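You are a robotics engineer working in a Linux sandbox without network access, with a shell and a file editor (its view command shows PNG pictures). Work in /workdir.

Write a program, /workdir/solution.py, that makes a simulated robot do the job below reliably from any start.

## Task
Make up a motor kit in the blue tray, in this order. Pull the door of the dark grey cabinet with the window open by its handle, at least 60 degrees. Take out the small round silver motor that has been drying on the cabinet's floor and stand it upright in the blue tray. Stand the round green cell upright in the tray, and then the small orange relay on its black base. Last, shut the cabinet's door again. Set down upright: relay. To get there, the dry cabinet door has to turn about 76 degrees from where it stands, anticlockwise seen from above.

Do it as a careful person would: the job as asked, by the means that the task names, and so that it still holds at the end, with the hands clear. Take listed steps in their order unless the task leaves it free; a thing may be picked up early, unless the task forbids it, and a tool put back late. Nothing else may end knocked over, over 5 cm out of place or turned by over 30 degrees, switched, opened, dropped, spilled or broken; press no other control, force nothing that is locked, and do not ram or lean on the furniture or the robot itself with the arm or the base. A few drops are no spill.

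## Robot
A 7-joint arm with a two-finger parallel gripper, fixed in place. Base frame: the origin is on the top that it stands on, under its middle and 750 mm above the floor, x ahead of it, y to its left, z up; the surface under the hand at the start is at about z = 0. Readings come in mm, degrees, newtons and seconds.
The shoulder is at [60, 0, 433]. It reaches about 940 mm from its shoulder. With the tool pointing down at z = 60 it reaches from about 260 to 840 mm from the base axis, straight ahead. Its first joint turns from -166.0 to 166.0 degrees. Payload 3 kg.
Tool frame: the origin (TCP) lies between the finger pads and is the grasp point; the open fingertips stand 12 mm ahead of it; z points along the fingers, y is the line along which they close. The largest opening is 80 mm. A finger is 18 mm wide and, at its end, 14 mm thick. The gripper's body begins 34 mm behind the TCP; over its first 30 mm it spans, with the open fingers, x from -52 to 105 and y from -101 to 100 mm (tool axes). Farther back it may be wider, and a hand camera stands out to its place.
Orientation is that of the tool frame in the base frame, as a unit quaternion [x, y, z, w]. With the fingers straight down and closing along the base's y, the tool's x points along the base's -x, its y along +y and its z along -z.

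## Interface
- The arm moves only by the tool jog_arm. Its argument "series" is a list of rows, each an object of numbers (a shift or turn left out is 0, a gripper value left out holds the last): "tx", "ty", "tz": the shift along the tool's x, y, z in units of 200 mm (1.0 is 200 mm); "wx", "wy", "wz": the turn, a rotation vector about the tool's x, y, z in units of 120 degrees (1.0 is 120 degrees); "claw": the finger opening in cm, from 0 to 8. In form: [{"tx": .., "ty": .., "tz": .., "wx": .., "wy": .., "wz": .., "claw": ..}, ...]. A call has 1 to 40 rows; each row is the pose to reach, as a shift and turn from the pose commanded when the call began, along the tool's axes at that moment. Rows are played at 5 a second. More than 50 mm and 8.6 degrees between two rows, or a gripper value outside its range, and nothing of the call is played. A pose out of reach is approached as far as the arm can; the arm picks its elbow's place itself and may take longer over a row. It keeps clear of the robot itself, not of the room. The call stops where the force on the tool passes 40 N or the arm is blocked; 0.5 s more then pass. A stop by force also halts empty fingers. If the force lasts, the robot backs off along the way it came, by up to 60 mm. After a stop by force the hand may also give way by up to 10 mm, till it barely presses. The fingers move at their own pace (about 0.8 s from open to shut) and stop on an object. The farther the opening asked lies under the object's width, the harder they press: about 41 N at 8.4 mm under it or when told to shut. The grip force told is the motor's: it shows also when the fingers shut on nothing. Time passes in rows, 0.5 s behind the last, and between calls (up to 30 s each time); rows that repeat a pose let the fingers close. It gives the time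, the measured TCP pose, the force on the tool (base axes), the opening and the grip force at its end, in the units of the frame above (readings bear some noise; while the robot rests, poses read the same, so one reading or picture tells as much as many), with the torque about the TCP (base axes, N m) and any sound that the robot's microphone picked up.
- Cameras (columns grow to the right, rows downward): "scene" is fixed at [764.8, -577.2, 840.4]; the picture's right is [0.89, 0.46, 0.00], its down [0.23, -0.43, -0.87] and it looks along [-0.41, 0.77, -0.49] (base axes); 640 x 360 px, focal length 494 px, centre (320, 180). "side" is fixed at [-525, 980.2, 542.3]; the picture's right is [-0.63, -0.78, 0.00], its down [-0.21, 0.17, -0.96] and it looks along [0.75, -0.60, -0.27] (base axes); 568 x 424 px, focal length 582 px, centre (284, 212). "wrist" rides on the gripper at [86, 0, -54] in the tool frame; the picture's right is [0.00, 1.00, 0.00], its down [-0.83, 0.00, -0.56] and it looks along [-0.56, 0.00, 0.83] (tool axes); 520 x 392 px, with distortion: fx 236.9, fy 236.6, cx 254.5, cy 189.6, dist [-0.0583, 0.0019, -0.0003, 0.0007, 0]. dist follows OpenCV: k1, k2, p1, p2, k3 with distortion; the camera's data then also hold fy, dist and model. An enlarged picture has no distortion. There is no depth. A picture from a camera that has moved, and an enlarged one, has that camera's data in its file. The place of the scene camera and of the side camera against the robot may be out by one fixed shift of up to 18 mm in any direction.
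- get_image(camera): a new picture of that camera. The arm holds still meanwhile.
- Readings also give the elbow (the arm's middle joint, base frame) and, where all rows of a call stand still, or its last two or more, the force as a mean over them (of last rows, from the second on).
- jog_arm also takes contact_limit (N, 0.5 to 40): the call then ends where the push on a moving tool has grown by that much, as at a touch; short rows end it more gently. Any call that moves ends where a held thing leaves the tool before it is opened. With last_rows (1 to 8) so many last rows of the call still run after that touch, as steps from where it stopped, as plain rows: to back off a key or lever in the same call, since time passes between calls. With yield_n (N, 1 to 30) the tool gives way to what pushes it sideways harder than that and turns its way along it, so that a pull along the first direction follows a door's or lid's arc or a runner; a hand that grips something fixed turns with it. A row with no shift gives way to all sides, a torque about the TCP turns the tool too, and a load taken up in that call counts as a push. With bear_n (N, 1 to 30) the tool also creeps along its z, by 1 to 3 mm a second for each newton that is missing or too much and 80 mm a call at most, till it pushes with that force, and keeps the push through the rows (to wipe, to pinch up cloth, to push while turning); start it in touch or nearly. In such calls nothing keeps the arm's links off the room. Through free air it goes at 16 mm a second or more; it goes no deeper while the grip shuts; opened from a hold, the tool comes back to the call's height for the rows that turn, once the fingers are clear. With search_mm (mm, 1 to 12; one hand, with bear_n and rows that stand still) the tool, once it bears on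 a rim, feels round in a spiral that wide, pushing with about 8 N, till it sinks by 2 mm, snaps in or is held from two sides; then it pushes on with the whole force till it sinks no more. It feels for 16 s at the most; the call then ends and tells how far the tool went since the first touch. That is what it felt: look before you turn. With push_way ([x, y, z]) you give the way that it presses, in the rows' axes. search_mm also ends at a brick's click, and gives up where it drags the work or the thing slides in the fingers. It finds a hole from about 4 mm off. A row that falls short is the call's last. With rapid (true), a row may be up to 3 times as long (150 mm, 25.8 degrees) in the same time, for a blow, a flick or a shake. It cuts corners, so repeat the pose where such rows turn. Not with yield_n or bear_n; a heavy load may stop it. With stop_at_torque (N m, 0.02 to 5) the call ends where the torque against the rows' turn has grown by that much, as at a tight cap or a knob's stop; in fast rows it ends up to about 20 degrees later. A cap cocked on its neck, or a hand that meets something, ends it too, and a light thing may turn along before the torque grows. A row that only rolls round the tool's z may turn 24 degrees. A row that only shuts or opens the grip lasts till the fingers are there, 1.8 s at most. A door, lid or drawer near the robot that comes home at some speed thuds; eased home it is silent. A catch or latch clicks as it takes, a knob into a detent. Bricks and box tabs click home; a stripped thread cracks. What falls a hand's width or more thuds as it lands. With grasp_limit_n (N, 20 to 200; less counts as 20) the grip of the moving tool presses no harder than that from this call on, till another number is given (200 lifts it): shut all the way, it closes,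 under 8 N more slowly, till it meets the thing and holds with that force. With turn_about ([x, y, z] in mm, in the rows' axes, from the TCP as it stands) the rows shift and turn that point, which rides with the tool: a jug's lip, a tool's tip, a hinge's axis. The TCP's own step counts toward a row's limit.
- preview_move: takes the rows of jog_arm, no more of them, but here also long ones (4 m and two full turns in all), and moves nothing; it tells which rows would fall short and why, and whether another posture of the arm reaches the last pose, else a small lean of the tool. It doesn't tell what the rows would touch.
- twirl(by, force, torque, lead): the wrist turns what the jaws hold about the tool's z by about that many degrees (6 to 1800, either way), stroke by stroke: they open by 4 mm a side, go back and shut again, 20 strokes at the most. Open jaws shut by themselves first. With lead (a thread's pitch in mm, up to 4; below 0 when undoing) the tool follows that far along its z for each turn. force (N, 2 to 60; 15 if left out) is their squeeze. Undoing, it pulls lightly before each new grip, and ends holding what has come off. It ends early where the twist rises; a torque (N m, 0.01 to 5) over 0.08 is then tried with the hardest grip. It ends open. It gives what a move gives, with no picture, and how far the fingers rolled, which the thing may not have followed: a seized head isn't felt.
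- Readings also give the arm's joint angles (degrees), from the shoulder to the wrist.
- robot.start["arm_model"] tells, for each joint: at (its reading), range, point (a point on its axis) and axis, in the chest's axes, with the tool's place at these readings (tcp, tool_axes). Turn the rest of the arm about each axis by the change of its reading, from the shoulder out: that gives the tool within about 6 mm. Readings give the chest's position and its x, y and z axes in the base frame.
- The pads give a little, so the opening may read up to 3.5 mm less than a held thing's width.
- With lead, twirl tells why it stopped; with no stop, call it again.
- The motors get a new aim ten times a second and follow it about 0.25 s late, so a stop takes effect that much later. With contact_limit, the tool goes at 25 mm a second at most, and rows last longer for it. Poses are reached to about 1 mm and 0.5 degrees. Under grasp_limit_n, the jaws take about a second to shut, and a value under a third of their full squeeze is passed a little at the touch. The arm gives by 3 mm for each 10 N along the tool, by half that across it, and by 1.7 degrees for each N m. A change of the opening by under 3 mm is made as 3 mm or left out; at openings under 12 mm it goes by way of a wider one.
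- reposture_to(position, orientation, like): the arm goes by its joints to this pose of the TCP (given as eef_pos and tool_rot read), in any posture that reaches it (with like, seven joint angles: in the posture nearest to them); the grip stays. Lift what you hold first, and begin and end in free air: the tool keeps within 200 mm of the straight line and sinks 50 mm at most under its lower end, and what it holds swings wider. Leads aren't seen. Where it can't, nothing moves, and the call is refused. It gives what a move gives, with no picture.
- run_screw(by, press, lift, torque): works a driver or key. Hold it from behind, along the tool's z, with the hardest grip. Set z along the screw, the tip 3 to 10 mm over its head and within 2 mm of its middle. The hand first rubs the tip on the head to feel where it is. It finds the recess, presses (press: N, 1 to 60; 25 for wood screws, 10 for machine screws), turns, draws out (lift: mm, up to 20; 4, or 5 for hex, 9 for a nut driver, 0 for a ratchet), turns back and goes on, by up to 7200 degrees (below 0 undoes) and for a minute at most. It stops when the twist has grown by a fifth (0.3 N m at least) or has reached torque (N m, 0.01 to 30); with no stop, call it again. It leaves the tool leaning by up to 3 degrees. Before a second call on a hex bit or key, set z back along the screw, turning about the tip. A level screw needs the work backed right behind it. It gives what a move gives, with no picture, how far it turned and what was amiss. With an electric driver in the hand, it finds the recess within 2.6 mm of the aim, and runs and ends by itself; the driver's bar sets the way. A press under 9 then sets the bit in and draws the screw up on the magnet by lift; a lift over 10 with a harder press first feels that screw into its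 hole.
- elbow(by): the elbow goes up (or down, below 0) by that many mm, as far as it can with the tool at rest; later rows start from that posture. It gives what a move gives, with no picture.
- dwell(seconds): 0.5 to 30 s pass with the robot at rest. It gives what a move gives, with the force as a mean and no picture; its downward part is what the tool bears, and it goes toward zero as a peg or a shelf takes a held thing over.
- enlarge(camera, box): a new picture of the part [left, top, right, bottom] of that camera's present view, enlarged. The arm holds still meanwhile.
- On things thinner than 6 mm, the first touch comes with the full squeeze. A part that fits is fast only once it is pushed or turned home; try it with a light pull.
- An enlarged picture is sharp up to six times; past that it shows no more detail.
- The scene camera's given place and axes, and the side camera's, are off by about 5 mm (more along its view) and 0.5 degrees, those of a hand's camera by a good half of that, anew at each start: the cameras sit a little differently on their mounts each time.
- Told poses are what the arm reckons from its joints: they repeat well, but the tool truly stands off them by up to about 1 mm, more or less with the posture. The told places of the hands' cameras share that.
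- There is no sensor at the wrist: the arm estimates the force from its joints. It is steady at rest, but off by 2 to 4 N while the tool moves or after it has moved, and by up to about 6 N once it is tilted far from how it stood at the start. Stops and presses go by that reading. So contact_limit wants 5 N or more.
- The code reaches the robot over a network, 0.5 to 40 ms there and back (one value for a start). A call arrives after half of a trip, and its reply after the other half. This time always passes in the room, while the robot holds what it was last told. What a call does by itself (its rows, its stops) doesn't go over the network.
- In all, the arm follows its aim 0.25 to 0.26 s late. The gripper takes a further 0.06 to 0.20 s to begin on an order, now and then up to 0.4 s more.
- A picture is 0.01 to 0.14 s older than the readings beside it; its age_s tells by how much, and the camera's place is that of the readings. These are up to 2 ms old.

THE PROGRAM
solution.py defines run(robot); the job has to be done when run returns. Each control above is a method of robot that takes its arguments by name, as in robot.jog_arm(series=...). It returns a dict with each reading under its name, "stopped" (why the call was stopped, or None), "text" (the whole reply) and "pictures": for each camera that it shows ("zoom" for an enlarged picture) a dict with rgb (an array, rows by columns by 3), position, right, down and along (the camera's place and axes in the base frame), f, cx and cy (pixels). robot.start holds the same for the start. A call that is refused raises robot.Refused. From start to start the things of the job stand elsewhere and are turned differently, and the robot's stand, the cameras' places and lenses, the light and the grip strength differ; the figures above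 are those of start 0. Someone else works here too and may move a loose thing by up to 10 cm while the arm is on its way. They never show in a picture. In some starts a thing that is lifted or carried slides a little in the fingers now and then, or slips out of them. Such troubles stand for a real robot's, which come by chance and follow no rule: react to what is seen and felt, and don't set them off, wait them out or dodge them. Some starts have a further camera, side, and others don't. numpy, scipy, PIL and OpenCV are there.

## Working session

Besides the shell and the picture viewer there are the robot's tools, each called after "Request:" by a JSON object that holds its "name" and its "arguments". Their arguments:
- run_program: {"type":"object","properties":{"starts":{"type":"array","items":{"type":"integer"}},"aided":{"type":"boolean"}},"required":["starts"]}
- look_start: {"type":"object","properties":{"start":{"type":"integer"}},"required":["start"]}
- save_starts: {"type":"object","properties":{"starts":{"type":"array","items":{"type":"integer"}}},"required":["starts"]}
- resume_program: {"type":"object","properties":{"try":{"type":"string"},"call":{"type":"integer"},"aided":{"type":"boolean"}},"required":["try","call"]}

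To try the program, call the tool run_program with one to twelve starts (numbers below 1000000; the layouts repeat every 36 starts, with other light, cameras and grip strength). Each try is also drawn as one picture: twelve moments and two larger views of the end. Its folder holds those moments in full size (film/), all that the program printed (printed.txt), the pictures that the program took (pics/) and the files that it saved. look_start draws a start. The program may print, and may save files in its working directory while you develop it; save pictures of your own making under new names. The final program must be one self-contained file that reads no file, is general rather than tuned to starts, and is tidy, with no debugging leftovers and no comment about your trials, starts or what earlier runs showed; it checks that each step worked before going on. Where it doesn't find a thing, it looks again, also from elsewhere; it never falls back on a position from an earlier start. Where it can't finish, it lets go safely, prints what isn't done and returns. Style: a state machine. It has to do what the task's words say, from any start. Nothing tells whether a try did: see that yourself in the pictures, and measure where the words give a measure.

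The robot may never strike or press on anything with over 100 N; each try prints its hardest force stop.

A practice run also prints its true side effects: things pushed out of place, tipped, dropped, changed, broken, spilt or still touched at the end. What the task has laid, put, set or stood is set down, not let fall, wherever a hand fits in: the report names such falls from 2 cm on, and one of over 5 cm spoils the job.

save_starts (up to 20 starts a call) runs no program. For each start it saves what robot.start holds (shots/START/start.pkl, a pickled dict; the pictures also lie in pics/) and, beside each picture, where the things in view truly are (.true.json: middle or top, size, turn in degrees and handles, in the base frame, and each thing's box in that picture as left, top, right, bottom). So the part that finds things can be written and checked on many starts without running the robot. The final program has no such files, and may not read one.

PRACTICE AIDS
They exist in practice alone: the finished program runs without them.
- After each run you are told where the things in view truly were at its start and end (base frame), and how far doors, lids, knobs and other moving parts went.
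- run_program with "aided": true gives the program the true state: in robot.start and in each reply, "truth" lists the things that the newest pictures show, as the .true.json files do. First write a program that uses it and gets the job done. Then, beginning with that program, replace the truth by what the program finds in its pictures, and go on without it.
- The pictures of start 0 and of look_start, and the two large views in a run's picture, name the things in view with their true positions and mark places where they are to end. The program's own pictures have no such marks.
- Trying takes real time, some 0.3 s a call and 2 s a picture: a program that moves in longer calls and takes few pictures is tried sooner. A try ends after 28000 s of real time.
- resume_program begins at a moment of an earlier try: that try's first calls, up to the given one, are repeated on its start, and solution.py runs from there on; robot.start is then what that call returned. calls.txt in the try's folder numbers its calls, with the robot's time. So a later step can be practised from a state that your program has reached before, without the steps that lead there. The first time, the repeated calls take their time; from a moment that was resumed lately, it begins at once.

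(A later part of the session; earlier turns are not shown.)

```bash
cd /workdir; cat src/30_plan.py src/35_moves.py
```

```text
# --------------------------------------------------------------------------
# Planning
# --------------------------------------------------------------------------

# Clearance of links, hand, fingers and load in mm: the least accepted, enough, and in travel.
LEAST_GAP = np.array([7.0, 4.0, 1.5, 3.0])
AMPLE_GAP = np.array([50.0, 22.0, 9.0, 15.0])
TRAVEL_GAP = np.array([25.0, 15.0, 12.0, 18.0])
LINKS, HAND = slice(0, 1), slice(1, 4)


@dataclass
class Setting:
    """What the arm has to clear, the jaws' opening, a load's spheres in the tool frame, how much less
    clearance than usual will do for the hand, and the height that the tool keeps under in travel."""
    boxes: list
    opening: float
    load: np.ndarray = None
    slack: float = 0.0
    ceiling: float = np.inf


@dataclass
class Option:
    """Tool poses to be followed, what they are for and, once planned, the postures at their ends."""
    poses: list
    cost: float = 0.0
    choice: object = None
    posture: np.ndarray = None
    last_posture: np.ndarray = None


def between(a, b, count):
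    """`count` poses on the straight way from pose a, left out, to pose b."""
    turn = Rotation.from_matrix(a[1].T @ b[1]).as_rotvec()
    shares = np.arange(1, count + 1) / count
    turns = a[1] @ Rotation.from_rotvec(shares[:, None] * turn).as_matrix()
    return [(a[0] + (b[0] - a[0]) * share, axes) for share, axes in zip(shares, turns)]


def turn_between(a, b):
    return np.degrees(Rotation.from_matrix(a[1].T @ b[1]).magnitude())


def alike(a, b):
    return np.linalg.norm(a[0] - b[0]) < 7 and turn_between(a, b) < 18


def slide(places, axes):
    """Poses with fixed axes through the places, three to each leg."""
    legs = [np.linspace(a, b, 4)[1:] for a, b in zip(places, places[1:])]
    return [(place, axes) for place in np.vstack([places[0], *legs])]


def crowding(gaps, of=HAND):
    """Cost of clearances: 10 for each that is just acceptable."""
    return 10 * (np.clip((AMPLE_GAP[of] - gaps) / (AMPLE_GAP[of] - LEAST_GAP[of]), 0, None) ** 2).sum(axis=-1)


def hand_costs(gaps):
    return np.where((gaps >= LEAST_GAP[HAND]).all(axis=-1), crowding(gaps), np.inf)


def hand_gaps(place, axes, setting):
    """Clearances of hand, fingers and load at tool poses."""
    gaps = np.full((*place.shape[:-1], 3), 1e3)
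    for column, balls in enumerate((np.array(HAND_SPHERES, float), finger_spheres(setting.opening), setting.load)):
        if balls is not None:
            centres = place[..., None, :] + balls[:, :3] @ axes.swapaxes(-1, -2)
            gaps[..., column] = (distance_to(setting.boxes + OWN_COLUMN, centres) - balls[:, 3]).min(axis=-1)
    return gaps + setting.slack


def stacked(options):
    """The places and the axes of all the Options' poses, as two arrays."""
    return (np.array([[pose[k] for pose in option.poses] for option in options]) for k in (0, 1))


def room_costs(options, settings):
    """What the hand's clearance costs along each of the Options; infinite where it has no room."""
    places, axes = stacked(options)
    gaps, fits = np.full((len(options), 3), 1e3), np.ones(len(options), bool)
    for _, steps in groupby(range(len(settings)), lambda k: id(settings[k])):
        steps = list(steps)
        gaps[fits] = np.minimum(gaps[fits], hand_gaps(places[fits][:, steps], axes[fits][:, steps], settings[steps[0]]).min(axis=1))
        fits = hand_costs(gaps) < np.inf
        if not fits.any():
            break
    return hand_costs(gaps)


def shortlist(options, settings):
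    """The Options that leave room for the hand, cheapest first, with that room counted into their cost."""
    costs = room_costs(options, settings) if options else []
    kept = [replace(option, cost=option.cost + cost) for option, cost in zip(options, costs) if cost < np.inf]
    return sorted(kept, key=lambda option: option.cost)


def distinct(ranked, count):
    """The first of the ranked Options whose postures differ from each other."""
    kept = []
    for option in ranked:
        if len(kept) < count and all(np.abs(option.posture - other.posture).max() > 25 for other in kept):
            kept.append(option)
    return kept


class Planner:
    """Picks postures and ways that keep the arm, the hand and its load clear."""

    WEIGHTS = np.array([1.0, 1.0, 0.8, 0.8, 0.5, 0.5, 0.3])

    def __init__(self, kinematics):
        self.arm = kinematics
        self.random = np.random.default_rng(0)

    def link_gaps(self, centres, radii, setting):
        wrist = slice(-len(LINK_SPHERES[6]) - 2, None)
        return np.minimum((distance_to(setting.boxes, centres) - radii).min(axis=1),
                          (distance_to(OWN_COLUMN, centres[:, wrist]) - radii[wrist]).min(axis=1))

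    def gaps(self, q, setting):
        centres, radii, place, axes = self.arm.spheres(q)
        return np.column_stack([self.link_gaps(centres, radii, setting), hand_gaps(place, axes, setting)])

    def rank(self, options, settings, current, onward=False):
        """The Options that can be followed, with postures, best first. Each step has its Setting.
        They begin in any posture, or `onward` from the current one."""
        options, ranked, size = shortlist(options, settings), [], 300 if onward else 36
        for first in range(0, len(options), size):
            batch = options[first:first + size]
            if ranked and ranked[0].cost < batch[0].cost + 3:
                break
            ranked += self._followable(batch, settings, current, onward)
            ranked.sort(key=lambda option: option.cost)
        return ranked

    def _followable(self, options, settings, current, onward):
        """Tries scattered postures for the Options, then more round the most promising ones."""
        places, axes = stacked(options)
        owner = np.arange(len(options) if onward else 500) % len(options)
        start = np.tile(current, (len(owner), 1)) if onward else self._guesses(places[owner, 0], axes[owner, 0])
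        found = []
        for spread in (0,) if onward else (25, 10, 0):
            if not onward:
                start, miss = self.arm.track(start, places[owner, 0], axes[owner, 0], rounds=8, damping=1e-3, limited=True)
                start, owner = start[miss < 0.5], owner[miss < 0.5]
                if not len(start):
                    break
            costs, excess, end = self._route_costs(start, places[owner], axes[owner], settings)
            costs += [options[n].cost for n in owner] + 0.025 * np.linalg.norm((start - current) * self.WEIGHTS, axis=1)
            found += [replace(options[owner[n]], cost=costs[n], posture=start[n], last_posture=end[n])
                      for n in np.flatnonzero(excess <= 0)]
            kept = np.argsort(costs + 2 * excess.clip(0))[:24].repeat(4)
            start, owner = start[kept] + self.random.normal(0, spread, (len(kept), 7)), owner[kept]
        return found

    def _guesses(self, place, axes):
        """Rough postures for the poses, with the elbow swung about the line from shoulder to wrist."""
        count = len(place)
        reach = place - WRIST_LENGTH * axes[:, :, 2] - self.arm.shoulder
        length = np.linalg.norm(reach, axis=1)
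        bend = np.arccos(np.clip(length / ARM_LENGTH, 0, 1))
        raised = np.column_stack([np.arctan2(reach[:, 1], reach[:, 0]), np.arccos(reach[:, 2] / length) - bend - 0.25])
        swivel = reach / length[:, None] * self.random.normal(0, 1.0, (count, 1))
        upper, elbow = Rotation.from_rotvec(swivel) * Rotation.from_euler("ZY", raised), 2 * bend + 0.45
        lower = (upper * Rotation.from_rotvec(elbow[:, None] * [0, 1, 0])).inv() * Rotation.from_matrix(axes)
        shoulder, wrist = (turn.as_euler("ZYZ", degrees=True) for turn in (upper, lower))
        for joints, mirrored in ((shoulder, (np.abs(shoulder[:, 2]) > 90) ^ (self.random.random(count) < 0.15)),
                                 (wrist, (wrist[:, 1] < 50) & (self.random.random(count) < 0.5))):
            joints[mirrored] = joints[mirrored] * [1, -1, 1] + [180, 0, 180]
        middle = (self.arm.low + self.arm.high) / 2
        return middle + wrap(np.column_stack([shoulder, np.degrees(elbow), wrist]) - middle)

    def _route_costs(self, q, places, axes, settings):
        """Follows the poses as the arm would. Gives the cost of the links' clearance, joint stops and
        joint speed, how far these overstep what is allowed, and the last posture."""
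        gap, margin = np.full(len(q), 1e3), np.full(len(q), 1e3)
        jump, miss, lean = np.zeros(len(q)), np.zeros(len(q)), np.zeros(len(q))
        strides = np.maximum(1, np.linalg.norm(np.diff(places, axis=1, prepend=places[:, :1]), axis=2) / 25)
        for k, setting in enumerate(settings):
            moved, error = self.arm.track(q, places[:, k], axes[:, k])
            jump, miss, q = np.maximum(jump, np.abs(moved - q).max(axis=1) / strides[:, k]), np.maximum(miss, error), moved
            gap = np.minimum(gap, self.link_gaps(*self.arm.spheres(q)[:2], setting))
            margin = np.minimum(margin, self.arm.margin(q))
            lean = np.maximum(lean, np.abs(np.sin(np.radians(q[:, 1])) * np.sin(np.radians(q[:, 2]))))
        cost = (crowding(gap[:, None], LINKS) + 8 * np.clip(1 - margin / 20, 0, None) ** 2
                + 0.05 * np.clip(jump - 6, 0, None) ** 2 + 5 * lean ** 2)
        return cost, np.max([LEAST_GAP[0] - gap, -margin, miss - 1, jump - 22], axis=0), q

    def way(self, start, goal, setting):
        """Postures that lead from start to goal through free air, or None."""
        ends = list(zip((start, goal), self.gaps(np.array([start, goal]), setting)))

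        def clear(a, b):
            return self._leg_is_clear(a, b, setting, ends)

        if clear(start, goal):
            return [goal]
        for spread, count in ((150, 150), (450, 600)):
            corners = self._search(np.vstack([start, goal, self._waypoints(setting, ends, spread, count)]), clear)
            if corners is not None:
                way = [start]
                while len(corners):
                    far = next(k for k in reversed(range(len(corners))) if k == 0 or clear(way[-1], corners[k]))
                    way.append(corners[far])
                    corners = corners[far + 1:]
                return way[1:]
        return None

    def _search(self, nodes, clear, neighbours=14):
        """The shortest clear chain of nodes from the first to the second. Legs are checked when they come up."""
        lengths = cdist(nodes * self.WEIGHTS, nodes * self.WEIGHTS)
        near = lengths.argsort(axis=1).argsort(axis=1) <= neighbours
        near[:2] = True
        lengths = np.where(near | near.T, lengths ** 1.3, 0)
        graph, checked = csr_matrix(lengths), set()
        for _ in range(500):
            towards = dijkstra(graph, indices=1, return_predecessors=True)[1]
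            if towards[0] < 0:
                break
            chain = [0]
            while chain[-1] != 1:
                chain.append(towards[chain[-1]])
            for a, b in zip(chain, chain[1:]):
                if (a, b) not in checked and not clear(nodes[a], nodes[b]):
                    graph[a, b] = graph[b, a] = np.inf
                    break
                checked.add((a, b))
            else:
                return nodes[chain[1:]]
        return None

    def _is_free(self, q, setting, ends):
        """Which postures keep the clearance for travel; near the way's ends their own is enough."""
        need = TRAVEL_GAP
        for end, gaps in ends:
            need = np.minimum(need, gaps - 2 + 0.3 * np.linalg.norm((q - end) * self.WEIGHTS, axis=1, keepdims=True))
        return (self.gaps(q, setting) >= need).all(axis=1) & (self.arm.forward(q)[0][:, 2] < setting.ceiling)

    def _leg_is_clear(self, a, b, setting, ends):
        length = np.linalg.norm((b - a) * self.WEIGHTS)
        return all(self._is_free(np.linspace(a, b, 3 + int(length / spacing)), setting, ends).all() for spacing in (9.0, 1.5))

    def _waypoints(self, setting, ends, spread, count):
        """Free postures beside the direct way, with the tool shifted by up to about `spread` mm."""
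        (start, _), (goal, _) = ends
        share = np.clip(self.random.uniform(-0.4, 1.4, (5 * count, 1)), 0, 1)
        scale = self.random.uniform(0.05, 1, (len(share), 1))
        q = start + share * (goal - start)
        place, axes, _ = self.arm.forward(q)
        place += spread * scale * self.random.normal([0, 0, 0.6], 0.5, place.shape)
        place[:, 2] = np.minimum(place[:, 2], setting.ceiling - self.random.uniform(20, 90, len(q)))
        q, _ = self.arm.track(q, place, axes, rounds=6, damping=1e-2, limited=True)
        q += spread / 20 * scale * self.random.normal(size=q.shape)
        return q[self._is_free(q, setting, ends) & (self.arm.margin(q) > 4)][:count]


# --------------------------------------------------------------------------
# The moves of the job, each as Options with their Settings
# --------------------------------------------------------------------------

CAMERA_PLACE = np.array([86.0, 0.0, -54.0])
CAMERA_PITCH = 34.0
# The rows of the wrist picture that the fingers leave free, and how far their middle lies off the camera's axis.
FREE_ROWS, FREE_ROWS_OFFSET = 250, 12.0
HANDLE_OPENING = 32.0
# How much wider than a part the jaws are opened, with the slack and the cost of that. As a last resort
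# the hand may come closer to things, by as much as its spheres stand out from it.
TIGHT_SLACK = 3.0
PICK_PLAYS = ((24, 0, 0), (16, 0, 8), (9, 0, 25), (24, TIGHT_SLACK, 40), (16, TIGHT_SLACK, 45), (9, TIGHT_SLACK, 50))
RELEASE_PLAY = 14.0
LOWEST_TCP = 17.0
HOVER = 46.0
LEANS = (0, -10, 10, -20, 20, -30, 30, -40, 38, -50, 45, -60, -67, -75)
LYING_TILTS = (0, -12, 12, -23, 20, 25, 30, -35, -45, -52, -58)
LYING_TURNS = (0, 10, -10, 19, -19, 30, -30)
SLOTS = [np.array([x, y, TRAY_FLOOR]) for x in (-46, -23, 0, 23, 46) for y in (-30, 0, 30)]
# Spots on the bare strip of bench in front of the cabinet, in its frame.
BENCH_SPOTS = [np.array([x, y, 0.0]) for x in range(-440, -90, 70) for y in (160, 225, 290)]


@dataclass
class Hold:
    """How a part sits in the hand: its width between the jaws, and the tool's pose in its frame."""
    part: Part
    width: float
    place: np.ndarray
    axes: np.ndarray
    cost: float

    @property
    def lean(self):
        """How far the fingers point away from straight down when the part is upright."""
        return np.degrees(np.arccos(-self.axes[2, 2]))

    @property
    def can_stand(self):
        return abs(self.axes[2, 1]) < 0.1 and self.lean < 76

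    def pose_at(self, frame):
        return frame.to_base(self.place), frame.axes @ self.axes

    def spheres(self, sag=0.0):
        centres = np.linspace(12 - sag, self.part.size[2] - 10, 4)[:, None] * UP
        return np.column_stack([(centres - self.place) @ self.axes, np.full(4, self.part.size[0] / 2 + 1)])


def upright_holds(part):
    """The ways to hold a part that stands, the best first. A round part is held at a slant:
    in line with the fingers it can wedge itself into the pads' grooves."""
    slant = 20 * part.is_round
    holds = [Hold(part, width, height * UP, hand(90 * (side == 0), lean),
                  abs(abs(lean) - slant) / 6 + 0.8 * (height - part.grips[0][2]) + 8 * (side == 0) + 25 * (abs(lean) < slant))
             for side, width, height in part.grips for lean in LEANS]
    return sorted(holds, key=lambda hold: hold.cost)


def lying_holds(room, part):
    """The ways to hold a part that lies, with room for the hand, the best first. Some only serve to shift it:
    near its foot, or from end to end."""
    frame, length = room.parts[part], part.size[2]
    floor = room.floor_under(room.middle_of(part))[2]
    grips = [*part.grips, (2, length, length / 2)] + [(1, part.grips[0][1], height) for height in (9, 17)] * part.is_round
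    boxes, holds = room.boxes(without=part) + room.floors(), []
    for (side, width, height), yaw, tilt in product(grips, range(0, 360, 90), LYING_TILTS):
        axes = frame.axes.T @ hand(frame.yaw + yaw, tilt)
        if abs(axes[side, 1]) < 0.95:
            continue
        found, (x, y, z) = [], frame.to_base(height * UP)
        for rise, aside in product((1.5, 5, 7.5), (0, 5, -5) if side == 2 else (0,)):
            place = [x, y, max(floor + LOWEST_TCP, z) + rise] + aside * spin(frame.yaw)[:, 1]
            cost = abs(tilt) / 12 + rise + abs(aside) + abs(height - 0.6 * length) / 4 + 8 * (side != 1)
            found.append(Hold(part, width, frame.to_local(place), axes, cost))
        grasps = [Option([hold.pose_at(frame.turned(turn, hold.place))], hold.cost + abs(turn) / 2, hold)
                  for hold in found for turn in LYING_TURNS]
        holds += [grasp.choice for grasp in shortlist(grasps, [Setting(boxes, width + 9, slack=TIGHT_SLACK)])[:1]]
    return sorted(holds, key=lambda hold: hold.cost)


def views(room, target, yaws, pitches, distances, setting):
    """Poses that show the target in the wrist picture; earlier values are preferred."""
    hiders = STAND + [box for shape, frame in room.things() if shape not in KIT for box in shape.boxes(frame)]
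    options = []
    for (i, yaw), (j, pitch), (k, distance) in product(enumerate(yaws), enumerate(pitches), enumerate(distances)):
        eye = target - distance * hand(yaw, pitch)[:, 2]
        axes = hand(yaw, pitch + FREE_ROWS_OFFSET - CAMERA_PITCH)
        hidden = distance_to(hiders, np.linspace(eye, target, 60)[:-12]).min() < 5
        options.append(Option([(eye - axes @ CAMERA_PLACE, axes)], 0.5 * i + 2 * j + 2 * k + 30 * hidden))
    return options, [setting]


def retreats(pose, setting):
    """A hand's width away from where the tool is: back, up, or in between."""
    place, axes = pose
    back, level = -axes[:, 2], -axes[:, 2] * [1, 1, 0]
    ways = [length * unit(way) for length in (60, 30) for way in (back, back + UP, UP, level + 0.2 * UP)]
    return [Option([(place + way / 2, axes), (place + way, axes)], n) for n, way in enumerate(ways)], [setting] * 2


def handle_pose(door, tilt, rise, lead):
    return door.to_base(HANDLE + rise * UP), hand(door.yaw + lead, tilt)


def swings(room, goal):
    """Onto the door's handle, round the hinge to the goal angle, and off again."""
    angles = np.linspace(room.door_angle, goal, 21)
    options = []
    for (tilt, rise), lead in product(((35, 40), (45, 20), (45, 0), (52, -20), (55, 10)), (0, 8, 15, 20, 25)):
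        arc = [handle_pose(room.cabinet.turned(angle), tilt, rise, lead) for angle in angles]
        onto, off = ([(place - back * axes[:, 2], axes) for back in (22, 45)] for place, axes in (arc[0], arc[-1]))
        options.append(Option(onto[::-1] + arc + off, choice=(tilt, rise, lead)))
    steps = np.r_[angles[0], angles[0], angles, goal, goal]
    return options, [Setting(replace(room, door_angle=angle).boxes() + BENCH_TOP, HANDLE_OPENING) for angle in steps]


def picks(room, hold, shunned):
    """Onto a part, up a little and away with it; a part that is taken askew turns into line between the jaws.
    Yields Options and Settings for one opening after another, each pick with the first that suits it."""
    part, frame = hold.part, room.parts[hold.part]
    options = []
    for turn, rise in product(range(-180, 180, 10), [19]) if frame.upright else product(LYING_TURNS, (19, 0)):
        askew = 0 if part.is_round and frame.upright else abs(wrap(turn, 180))
        place, axes = hold.pose_at(frame.turned(turn, hold.place))
        lifted = place + (8 if rise else 3) * UP
        before, away = place - 70 * axes[:, 2], lifted + rise * UP - (20 if rise else 45) * axes[:, 2]
        if room.in_cabinet(place):
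            away = lifted - (room.cabinet.to_local(place)[0] + 30) * room.cabinet.axes[:, 0]
            if axes[2, 0] > 0.57:
                before = place - 55 * unit(axes[:, 2] * [1, 1, 0.3])
        if askew <= 30 and not any(alike((place, axes), pose) for pose in shunned):
            least_play = 8 + askew * (0.25 if frame.upright else 0.42)
            cost = hold.cost + askew / (4 if frame.upright else 2) + 10 * (not rise)
            options.append(Option(slide([before, place, lifted, away], axes), cost, least_play))
    boxes = room.boxes(without=part) + room.floors()
    for play, slack, cost in PICK_PLAYS:
        if options:
            settings = [Setting(boxes, hold.width + play, slack=slack)] * 4 + [Setting(boxes, hold.width, slack=slack)] * 6
            suits = (room_costs(options, settings) < np.inf) & [option.choice <= play for option in options]
            if suits.any():
                yield [Option(option.poses, option.cost + cost, (hold, play)) for option in compress(options, suits)], settings
            options = list(compress(options, ~suits))


def strokes(room, part):
    """With shut jaws onto the top of a part that lies hemmed in, and on towards its free side, to roll it there."""
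    frame = room.parts[part]
    top = np.r_[frame.to_base(0.42 * part.size[2] * UP)[:2], frame.to_base(part.corners)[:, 2].max()]
    boxes = room.boxes(without=part)
    options = []
    for side, turn in product((90, -90), (0, 180)):
        way = spin(frame.yaw + side)[:, 0]
        touch = top + FINGERTIP * UP + way
        places = [touch + 45 * UP, touch, touch + 11 * way + UP, touch + 24 * way + 9 * UP, touch + 24 * way + 45 * UP]
        free = distance_to(boxes, [room.middle_of(part) + 30 * way])[0]
        options.append(Option(slide(places, hand(frame.yaw + side + turn)), 130 - 3 * free))
    return options, [Setting(boxes, 0.0)] * 13


def placings(room, hold, berths):
    """Down into one of the berths, each a frame for the part with its cost, and back with the jaws opened."""
    options = []
    for frame, cost in berths:
        place, axes = hold.pose_at(frame)
        down, back = slide([place + HOVER * UP, place], axes), slide([place, place + 30 * UP - 40 * axes[:, 2]], axes)
        options.append(Option(down + back, cost, frame))
    boxes = room.boxes(without=hold.part)
    loaded, empty = Setting(boxes, hold.width, hold.spheres()), Setting(boxes + room.floors(), hold.width + RELEASE_PLAY)
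    return options, [loaded] * 4 + [empty] * 4


def standing(room, spots, costs):
    return [(Frame(spot, room.tray.yaw + yaw), cost) for spot, cost in zip(spots, costs) for yaw in range(0, 360, 15)]


def tray_berths(room, part):
    """Berths in the tray, weighed by how little room they leave for the relay's low grip."""
    spots = room.tray.to_base(SLOTS)
    costs = np.zeros(len(spots))
    if part is not RELAY and not room.stands_in_tray(RELAY):
        low = upright_holds(RELAY)[0]
        poses = [low.pose_at(frame) for frame, _ in standing(room, spots, costs)]
        place, axes = (np.array(column) for column in zip(*poses))
        setting = Setting(room.boxes(without=part), low.width + RELEASE_PLAY, low.spheres())
        gaps = hand_gaps(place, axes, setting)
        for n, spot in enumerate(spots):
            taken = hand_gaps(place, axes, replace(setting, boxes=part.boxes(Frame(spot))))
            costs[n] = -4 * np.log(1e-4 + np.exp(-hand_costs(np.minimum(gaps, taken)) / 3).sum())
    return standing(room, spots, costs - costs.min())


def bench_spots(room, part):
    """Spots on the bench and their costs: the further from other things the better."""
    spots = [spot for spot in room.cabinet.to_base(BENCH_SPOTS) if not room.in_tray(spot)]
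    return spots, (130 - distance_to(room.boxes(without=part), spots + 25 * UP)) / 10


def bench_berths(room, part):
    """Berths on the bench. A squat part may also be set on the edge of its foot, from where it settles upright."""
    berths = standing(room, *bench_spots(room, part))
    rests = [] if part.is_round else [tipped(20) @ spin(roll) for roll in range(0, 360, 90)]
    return berths + [(part.resting(frame.origin, frame.yaw, rest), cost + 5) for frame, cost in berths for rest in rests]


def lying_berths(room, part, rank):
    """Berths for a part that stays lying, from which the arm can then take it so as to stand it up."""
    berths, rest = [], max(part.lying_rests, key=lambda rest: rest[2] @ room.parts[part].rest[2])
    for yaw in range(0, 360, 30):
        options = []
        for spot, cost in zip(*bench_spots(room, part)):
            frame = part.resting(spot, room.cabinet.yaw + yaw, rest)
            place = np.r_[frame.to_base(part.grips[-1][2] * UP)[:2], LOWEST_TCP + 1.5]
            for axes in (hand(frame.yaw + 180, 25), hand(frame.yaw, -52)):
                options.append(Option(slide([place - 70 * axes[:, 2], place], axes), cost, frame))
        ranked = rank(options, [Setting(room.boxes(without=part) + BENCH_TOP, part.size[0] + PICK_PLAYS[0][0])] * 4)
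        berths += {id(option.choice): (option.choice, option.cost) for option in reversed(ranked)}.values()
    return berths


def carries(room, hold, start, berths):
    """From the start pose to the likeliest of the berths, low over the bench where there is room."""
    options, settings = placings(room, hold, berths)
    for option in options:
        option.cost += turn_between(start, option.poses[0]) / 30
    ways, shares = [], np.linspace(0, 1, 21)[1:, None]
    for placing in shortlist(options, settings)[:60]:
        hover = placing.poses[0]
        bulge = (4 * shares * (1 - shares)) ** 0.8 * spin(heading(hover[0] - start[0]))[:, 1]
        turning = [axes for _, axes in between(start, hover, len(shares))]
        for rise, aside in product((0, 30, 70), (0, 60, -60, 140, -140, 220, -220, 300, -300)):
            first, last = (np.r_[place[:2], hover[0][2] + rise] for place, _ in (start, hover))
            poses = [(first, start[1]), *zip(first + shares * (last - first) + aside * bulge, turning), *placing.poses]
            ways.append(Option(poses, placing.cost + rise / 5 + abs(aside) / 60, placing.choice))
    aloft = Setting(room.boxes(without=hold.part) + BENCH_FLATS, hold.width, hold.spheres(sag=10))
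    return ways, [aloft] * (1 + len(shares)) + settings
```

```bash
cd /workdir; cat src/40_robot.py src/50_vision.py
```

```text
# --------------------------------------------------------------------------
# Driving the robot
# --------------------------------------------------------------------------

LOW_CARRY = 230.0


class Setback(Exception):
    """A step did not work out."""


class NoRoom(Setback):
    """The arm has no way to where it should go, and has stayed where it was."""


class Arm:
    """The robot's controls, in poses of the base frame."""

    def __init__(self, robot):
        self.robot = robot
        self.kinematics = Kinematics(robot.start)
        self.planner = Planner(self.kinematics)
        self.held_width = None
        self._note(robot.start)

    def _note(self, reply):
        self.place = np.array(reply["eef_pos"], float)
        self.axes = Rotation.from_quat(reply["tool_rot"]).as_matrix()
        self.joints = np.array(reply["joint angles"], float)
        self.force = np.array(reply["contact_force"], float)
        self.opening = reply["opening"]
        self.stopped = reply.get("stopped")
        self.clicked = "click" in reply.get("text", "")
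        if self.held_width and self.opening < self.held_width - 7:
            self.held_width = None
            raise Setback("what the jaws held has slipped")

    @property
    def pose(self):
        return self.place, self.axes

    def follow(self, poses, origin=None, **options):
        """Plays poses as rows, counted from `origin` or else the measured pose. False if stopped."""
        place, axes = origin or self.pose
        rows = []
        for goal_place, goal_axes in poses:
            shift = axes.T @ (goal_place - place) / 200
            turn = Rotation.from_matrix(axes.T @ goal_axes).as_rotvec(degrees=True) / 120
            rows.append(dict(zip(("tx", "ty", "tz", "wx", "wy", "wz"), map(float, (*shift, *turn)))))
        self._note(self.robot.jog_arm(series=rows, **options))
        return not self.stopped

    def trace(self, poses, step=12.0, **options):
        """Straight from pose to pose, at most `step` mm to a row. False if stopped."""
        rows = [self.pose]
        for place, axes in poses:
            turn = turn_between(rows[-1], (place, axes))
            rows += between(rows[-1], (place, axes), 1 + int(max(np.linalg.norm(place - rows[-1][0]) / step, turn / 5)))
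        rows = rows[1:] + rows[-1:]
        return all(self.follow(rows[k:k + 40], **options) for k in range(0, len(rows), 40))

    def move(self, *poses, **options):
        """Like trace, for moves that should touch nothing."""
        if not self.trace(poses, **options):
            raise Setback(f"the hand was stopped ({self.stopped})")

    def feel_down(self, place):
        """Slowly down to the place, or till something bears the hand's load. True at a touch."""
        touches = []
        while len(touches) < 5 and not self.trace([(place, self.axes)], step=1.5, contact_limit=6):
            if touches and abs(touches[-1] - self.place[2]) < 2:
                break
            touches.append(self.place[2])
            self.trace([(self.place + 3 * UP, self.axes)], step=2)
        return bool(self.stopped)

    def open(self, opening):
        self.held_width = None
        self._note(self.robot.jog_arm(series=[{"claw": float(opening) / 10}] * 2))
        if self.opening < opening - 6:
            raise Setback("the jaws did not open")

    def grip(self, width):
        """Shuts the jaws on a thing of that width, and watches from then on that it stays."""
        self._note(self.robot.jog_arm(series=[{"claw": 0.0}] * 2))
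        if not -5 < self.opening - width < 9:
            raise Setback(f"the jaws shut to {self.opening:.0f} mm, not to {width:.0f} mm")
        self.held_width = width

    def rank(self, options, settings, onward=False):
        return self.planner.rank(options, settings, self.joints, onward)

    def begin(self, ranked, setting):
        """Travels to the beginning of the first of the ranked Options that has a free way, and returns it.
        A load is kept low if there is such a way."""
        for ceiling, option in product((LOW_CARRY, np.inf) if self.held_width else (np.inf,), distinct(ranked, 4)):
            way = self.planner.way(self.joints, option.posture, replace(setting, ceiling=ceiling))
            if way:
                for corner in way:
                    self._travel(corner)
                return option
        raise NoRoom("there is no free way for the arm" if ranked else "the arm has no room there")

    def _travel(self, goal):
        """To a posture, in hops short enough to stay on the planned way, and gently with a load."""
        hop = 15 if self.held_width else 45
        count = 1 + int(np.linalg.norm((goal - self.joints) * Planner.WEIGHTS) / hop)
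        for q in np.linspace(self.joints, goal, count + 1)[1:]:
            (place,), (axes,), _ = self.kinematics.forward(q)
            try:
                self._note(self.robot.reposture_to(position=place.tolist(), like=q.tolist(),
                                                   orientation=Rotation.from_matrix(axes).as_quat().tolist()))
            except self.robot.Refused:
                self.move(*((p[0], a[0]) for p, a, _ in map(self.kinematics.forward, np.linspace(self.joints, q, 5)[1:])))
            if self.stopped or np.abs(self.joints - q).max() > 25:
                raise Setback(f"the arm did not get along its way ({self.stopped or 'it took another posture'})")


# --------------------------------------------------------------------------
# Seeing: a shape is drawn as the camera would see it, and matched by edges and colour
# --------------------------------------------------------------------------

EDGE_SHARE = 0.6
GRAIN = 0.012


def ramp(values, start, end):
    return np.clip((values - start) / (end - start), 0, 1)


def colour_map(rgb, colour):
    """How well each pixel fits the colour, from 0 to 1."""
    red, green, blue = np.log(rgb + 6).transpose(2, 0, 1)
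    if colour == "green":
        return ramp(np.minimum(green - red, green - blue + 0.05), 0.05, 0.25)
    if colour == "blue":
        return ramp(blue - green, 0.25, 0.42) * ramp(blue - red, 0.3, 0.5)
    if colour == "orange":
        return ramp(red - blue, 0.55, 0.95) * ramp(red - green, 0.0, 0.15)
    if colour == "grey":
        return ramp(np.ptp([red, green, blue], axis=0), 0.4, 0.17)
    if colour == "pale":
        return ramp(rgb.min(axis=2), 45, 85)
    if colour == "dark":
        return ramp(rgb[..., 0], 135, 75) * ramp(np.abs(blue - red), 0.6, 0.4)
    return ramp(rgb.max(axis=2), 85, 45)


def edge_map(image):
    """Edges of any contrast, as their strength times the cosine and sine of twice their direction."""
    shape = (*image.shape[:2], -1)
    image = cv2.GaussianBlur(image, (0, 0), 0.9)
    gx, gy = (cv2.Sobel(image, cv2.CV_32F, *order, scale=1 / 8).reshape(shape) for order in ((1, 0), (0, 1)))
    xx, yy, xy = ((a * b).mean(axis=2) for a, b in ((gx, gx), (gy, gy), (gx, gy)))
    scale = 0.5 * (xx + yy) + 1.2 * cv2.GaussianBlur(xx + yy, (0, 0), 2.0) + GRAIN ** 2
    return np.dstack([(xx - yy) / scale, 2 * xy / scale])


def cast(shape, frame, eye, rays):
    """Where rays first meet a shape, in ray lengths, and on which face: 3 times the solid's number plus an axis."""
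    start = frame.to_local(eye).astype(np.float32)
    rays = np.ascontiguousarray((rays @ frame.axes.astype(np.float32)).transpose(2, 0, 1))
    depth, face = np.full(rays.shape[1:], np.inf, np.float32), np.full(rays.shape[1:], -1)
    with np.errstate(divide="ignore", invalid="ignore"):
        for n, solid in enumerate(shape.solids):
            low, high = np.float32(solid.low) - start, np.float32(solid.high) - start
            a, b = low[:, None, None] / rays, high[:, None, None] / rays
            enter, leave = np.minimum(a, b), np.maximum(a, b)
            if solid.is_round:
                (x, y, _), radius = (low + high) / 2, (high[0] - low[0]) / 2
                flat, towards = rays[0] ** 2 + rays[1] ** 2, rays[0] * x + rays[1] * y
                root = np.sqrt(towards ** 2 - flat * (x * x + y * y - radius ** 2))
                enter[:2], leave[:2] = (towards - root) / flat, (towards + root) / flat
            first = enter.max(axis=0)
            hit = (first > 0) & (first < np.minimum(leave.min(axis=0), depth))
            depth[hit], face[hit] = first[hit], 3 * n + enter[:, hit].argmax(axis=0)
    return depth, face


class Picture:
    """A camera's picture. `rows` limits the part in use; `correction` shifts the camera along its own axes."""

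    def __init__(self, data, rows=None, correction=(0, 0, 0)):
        self.rgb = np.asarray(data["rgb"], np.float32)[:rows]
        self.axes = np.array([data["right"], data["down"], data["along"]], float).T
        self.eye = np.array(data["position"], float) + self.axes @ correction
        self.focal = np.array([data["f"], data.get("fy") or data["f"]])
        self.centre = np.array([data["cx"], data["cy"]]) - 0.5
        self.k1, self.k2 = (0, 0) if data.get("dist") is None else data["dist"][:2]

    def pixels(self, points):
        """Where points show, and whether they are within the picture."""
        local = (points - self.eye) @ self.axes
        flat = np.clip(local[..., :2] / np.maximum(local[..., 2:], 1e-3), -1.5, 1.5)
        square = (flat ** 2).sum(axis=-1, keepdims=True)
        pixels = self.centre + self.focal * flat * (1 + self.k1 * square + self.k2 * square ** 2)
        inside = (pixels >= 0) & (pixels <= np.array(self.rgb.shape[1::-1]) - 1)
        return pixels.astype(np.float32), inside.all(axis=-1) & (local[..., 2] > 0)

    def tints(self, points, colour):
        """How well the colour fits where rows of points show."""
        rgb = cv2.remap(self.rgb, self.pixels(points)[0], None, cv2.INTER_LINEAR, borderMode=cv2.BORDER_REPLICATE)
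        return colour_map(rgb, colour)


class Patch:
    """A picture round a point, redrawn as if looked at squarely, with `scale` mm to a pixel."""

    def __init__(self, picture, centre, half, scale, colours, hiders):
        self.eye, self.half, self.scale, self.colours = picture.eye, half, scale, colours
        self.distance = np.linalg.norm(centre - self.eye)
        along = (centre - self.eye) / self.distance
        right = np.cross(picture.axes[:, 1], along)
        right /= np.linalg.norm(right)
        self.axes = np.column_stack([right, np.cross(along, right), along])
        x, y = np.meshgrid(*[np.arange(-half, half + 1) * scale] * 2)
        self.rays = np.float32(np.dstack([x, y, np.full_like(x, self.distance, float)]) @ self.axes.T)
        pixels, self.shown = picture.pixels(self.eye + self.rays)
        shrink = scale * picture.focal[0] / self.distance
        rgb = cv2.GaussianBlur(picture.rgb, (0, 0), 0.4 * shrink) if shrink > 1.3 else picture.rgb
        self.rgb = cv2.remap(rgb, pixels, None, cv2.INTER_CUBIC, borderMode=cv2.BORDER_REPLICATE).clip(0, 255)
        for shape, frame in hiders:
            self.shown &= cast(shape, frame, self.eye, self.rays)[0] > 1 - 30 / self.distance
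        tints = [colour_map(self.rgb, colour) - 0.5 for colour in colours]
        self.features = np.float32(np.dstack([edge_map(np.log(self.rgb + 15)), *tints]) * self.shown[..., None])

    def template(self, shape, frame, half):
        """Weights for the features, whose sum is near 1 where the shape is and near 0 elsewhere."""
        inner = slice(self.half - half, self.half + half + 1)
        face = cast(shape, frame, self.eye, self.rays[inner, inner])[1]
        edges = edge_map(np.float32(face))
        tints = []
        for colour in self.colours:
            own = np.array([solid.colour == colour for solid in shape.solids] + [False])[face // 3]
            beside = ~own & (cv2.dilate(np.uint8(own), cv2.getStructuringElement(cv2.MORPH_ELLIPSE, (11, 11))) > 0)
            tints.append((own - beside * own.sum() / (beside.sum() + 1)) / (np.sqrt(own.sum()) + 1))
        weight = (1 - EDGE_SHARE) / (sum(tint.clip(0).sum() for tint in tints) + 1e-6)
        return np.float32(np.dstack([EDGE_SHARE * edges / ((edges ** 2).sum() + 1e-6), *(weight * t for t in tints)]))

    def scores(self, shape, frame, half, points):
        """How well the shape fits when it is moved from the patch's centre to each of the points."""
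        response = cv2.matchTemplate(self.features, self.template(shape, frame, half), cv2.TM_CCORR)
        local = (points - self.eye) @ self.axes
        pixels = local[:, :2] / local[:, 2:] * self.distance / self.scale + self.half - half
        return cv2.remap(response, np.float32(pixels[None]), None, cv2.INTER_CUBIC, borderMode=cv2.BORDER_REPLICATE)[0]


@dataclass
class Sighting:
    score: float
    frame: Frame


def best(sightings):
    return max(sightings, key=lambda sighting: sighting.score, default=Sighting(0.0, None))


def match(pictures, shape, frames, reach, scale, hiders=(), plane=np.eye(3)[:2]):
    """The best fit of each of the frames when it may shift by up to `reach` along the plane."""
    centre, radius = np.mean([frame.to_base(shape.middle) for frame in frames], axis=0), np.linalg.norm(shape.size) / 2
    steps = np.arange(-reach, reach + 1e-6, scale / 2 if reach < 12 * scale else scale)
    shifts = np.array(list(product(steps, steps))) @ plane
    colours = sorted({solid.colour for solid in shape.solids} - {None})
    scores = np.zeros((len(frames), len(shifts)))
    for picture in pictures:
        half = int(radius / scale / np.sqrt(max(1 - (radius / np.linalg.norm(centre - picture.eye)) ** 2, 0.4))) + 4
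        patch = Patch(picture, centre, half + 3 + int(1.4 * reach / scale), scale, colours, hiders)
        if patch.shown.any():
            scores += [patch.scores(shape, frame, half, centre + shifts) for frame in frames]
    return [Sighting(row.max() / len(pictures), frame.shifted(shifts[row.argmax()])) for frame, row in zip(frames, scores)]


def refine(pictures, shape, frame, steps, hiders=()):
    """Homes in on a shape; each step gives the reach, the scale and the turns to try."""
    for reach, scale, turns in steps:
        sighting = best(match(pictures, shape, [frame.turned(turn, shape.middle) for turn in turns], reach, scale, hiders))
        frame = sighting.frame
    return sighting


def leading(sightings, shape, count):
    """The best sightings that differ from each other, best first."""
    kept, outlines = [], []
    for sighting in sorted(sightings, key=lambda sighting: -sighting.score):
        corners = sighting.frame.to_base(shape.corners)
        if len(kept) < count and all(np.abs(corners - other).max() > shape.size.max() / 2 for other in outlines):
            kept.append(sighting)
            outlines.append(corners)
    return kept


def tiles(room, pictures, around, radius, step):
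    """Spots on the bench and the cabinet's floor that show in the pictures, within the radius."""
    xs, ys = 10 + step * (np.arange(-int(1000 / step), int(280 / step)) + 0.5), np.arange(-200, 400, step)
    spots = [room.floor_under(room.cabinet.to_base((x, y, 0))) for x, y in product(xs, ys)]
    return [spot for spot in spots if np.linalg.norm((spot - around)[:2]) < radius + 0.7 * step
            and (room.door_angle > 30 or not room.in_cabinet(spot)) and any(p.pixels(spot)[1] for p in pictures)]


def camera_correction(picture, opening):
    """How far the wrist camera sits from its told place, along its axes, as the fingers in its picture show."""
    pad, back = opening / 2 + np.array([0, 9.4]), opening / 2 + np.array([9.4, 13.2])
    fingers = Shape(*(Solid((-8.8, min(side * y), -4.5), (8.8, max(side * y), 13), colour)
                      for side in (-1, 1) for y, colour in ((pad, "dark"), (back, None))))
    axes = picture.axes @ spin(-90) @ hand(0, CAMERA_PITCH).T @ hand(0, 0)
    tcp = picture.eye - axes @ CAMERA_PLACE
    along = (tcp - picture.eye) / np.linalg.norm(CAMERA_PLACE)
    frames = [Frame(tcp + depth * along, 0, axes) for depth in np.arange(-12, 12.1, 0.75)]
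    seen = best(match([picture], fingers, frames, 9, 0.5, plane=np.array([axes[:, 1], np.cross(along, axes[:, 1])])))
    return (tcp - seen.frame.origin) @ picture.axes if seen.score > 0.25 else np.zeros(3)


def locate_cabinet(pictures):
    """Searches all round the robot for a cabinet whose door is turned its way."""
    found = []
    for x, y in product(range(-1120, 1121, 160), repeat=2):
        if 500 < np.hypot(x, y) < 1150:
            frames = [CABINET.resting(np.array([x, y, 0]), heading((x, y)) + turn) for turn in range(-60, 61, 12)]
            found += match(pictures, CABINET, frames, 96, 12)
    steps = ((60, 10, range(-12, 13, 6)), (20, 6, range(-4, 5, 2)))
    return best(refine(pictures, CABINET, seen.frame, steps) for seen in leading(found, CABINET, 6))


def measure_cabinet(picture, guess):
    steps = ((44, 4, range(-12, 13, 3)), (8, 2, range(-2, 3)), (3, 1.2, np.arange(-0.6, 0.7, 0.3)))
    return refine([picture], CABINET_PANEL, guess, steps)


def measure_door(picture, room, angles):
    """The angle, out of those given, at which the door fits the picture best, and by how much it beats the rest."""
    scores = [match([picture], DOOR, [room.cabinet.turned(angle)], 1.5, 1.5)[0].score for angle in angles]
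    return angles[np.argmax(scores)], max(scores) - np.median(scores)


def find_tray(pictures, room, around, radius):
    hiders = [(CABINET_WALLS, room.cabinet), (DOOR, room.door), (STAND_PLATE, BASE)]
    found = []
    for spot in tiles(room, pictures, around, radius, 80):
        if not room.in_cabinet(spot):
            frames = [Frame(spot * [1, 1, 0], yaw) for yaw in range(0, 180, 15)]
            found += match(pictures, TRAY, frames, 52, 4, hiders)
    steps = ((24, 3, (-10, -5, 0, 5, 10)), (6, 1.5, (-3, -1.5, 0, 1.5, 3)), (2, 1, (-0.7, 0, 0.7)))
    return best(refine(pictures, TRAY, seen.frame, steps, hiders) for seen in leading(found, TRAY, 3))


def fit_part(pictures, room, part, frame, reach=10):
    """Homes in on a part that is about where the frame says."""
    turns = (0,) if part.is_round and frame.upright else np.arange(-2, 3)
    frame = part.resting(room.floor_under(frame.to_base(part.middle)), frame.yaw, frame.rest)
    steps = ((reach, 1, 8 * np.array(turns)), (3, 0.7, 2.5 * np.array(turns)))
    return refine(pictures, part, frame, steps, room.things(without=part) + [(STAND_PLATE, BASE)])


def sheen(picture, frames):
    """What to add to the scores of lying motors. The can mirrors what is round it, so that it has
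    few edges in the blue tray; only its crest is always grey."""
    axes = np.array([frame.to_base(np.linspace(6, 34, 8)[:, None] * UP) for frame in frames])
    along = np.array([frame.axes[:, 2] for frame in frames])[:, None]
    across = 20 * np.cross(along, UP)
    grey = np.sort(picture.tints(axes + 13 * (UP - along[..., 2:] * along), "grey"))[:, 1]
    blue = np.mean([picture.tints(axes + side * across, "blue").mean(axis=1) for side in (-1, 1)], axis=0)
    return 0.2 * grey * blue - 0.25 * (1 - grey)


def core_gaps(room, part, frames):
    """For each frame, the distance from the part's axis to the nearest other thing."""
    cores = [frame.to_base(np.linspace(9, part.size[2] - 9, 5)[:, None] * UP) for frame in frames]
    return distance_to(room.solids(without=part), cores).min(axis=1)


def weighed(pictures, room, part, sightings):
    """The sightings that do not put the part into some other thing, a lying motor's with its sheen counted in."""
    if not sightings:
        return []
    frames = [seen.frame for seen in sightings]
    extras = np.mean([sheen(picture, frames) for picture in pictures], axis=0) * (part is MOTOR)
    return [Sighting(seen.score + extra * (not seen.frame.upright), seen.frame)
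            for seen, extra, gap in zip(sightings, extras, core_gaps(room, part, frames)) if gap > 5]


def leaning_fits(pictures, room, part, frame):
    """Fits of a round part that rests with one end on some other thing, about where it seems to lie."""
    if frame.upright or not part.is_round or core_gaps(room, part, [frame])[0] > 30:
        return []
    frames = [part.resting(frame.to_base(part.middle), frame.yaw, tipped(tilt)) for tilt in (45, 58, 72, 108, 122, 135)]
    fits = [fit_part(pictures, room, part, frame, reach=16) for frame in frames]
    gaps = core_gaps(room, part, [seen.frame for seen in fits])
    return [Sighting(seen.score - 0.03, seen.frame) for seen, gap in zip(fits, gaps) if gap < 18]


def find_part(pictures, room, part, around, radius, may_lie):
    """The fits of a part within the radius and clear of other things, best first: upright or, if it may, lying."""
    poses = [(yaw, np.eye(3)) for yaw in range(0, 360, 360 if part.is_round else 24)]
    if may_lie:
        poses += product(range(0, 360, 24), part.lying_rests)
    hiders = room.things(without=part) + [(STAND_PLATE, BASE)]
    found = []
    for spot in tiles(room, pictures, around, radius, 56):
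        for upright in (True, False)[:1 + may_lie]:
            frames = [part.resting(spot, yaw, rest) for yaw, rest in poses if (rest[2, 2] > 0.9) == upright]
            found += match(pictures, part, frames, 36, 1.5, hiders)
    found = [fit_part(pictures, room, part, seen.frame) for seen in leading(weighed(pictures, room, part, found), part, 8)]
    for seen in leading(found, part, 3):
        found += leaning_fits(pictures, room, part, seen.frame)
    return leading(weighed(pictures, room, part, found), part, 8)


def cell_by_its_tab(picture, room, frame):
    """A lying cell's frame with its top at the end that has the metal tab; None if neither end shows."""
    disc = np.array([[(x, y, CELL.size[2]) for x, y in product(range(-8, 9), repeat=2) if np.hypot(x, y) <= 8]])
    for end in (frame, CELL.end_for_end(frame)):
        face = end.to_base(disc)
        middle = face.mean(axis=(0, 1))
        if (unit(picture.eye - middle) @ end.axes[:, 2] > 0.35 and picture.pixels(face)[1].all()
                and distance_to(room.solids(without=CELL), np.linspace(middle, picture.eye, 200)).min() > 5):
            return end if picture.tints(face, "green").mean() < 0.75 else CELL.end_for_end(end)
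    return None
```

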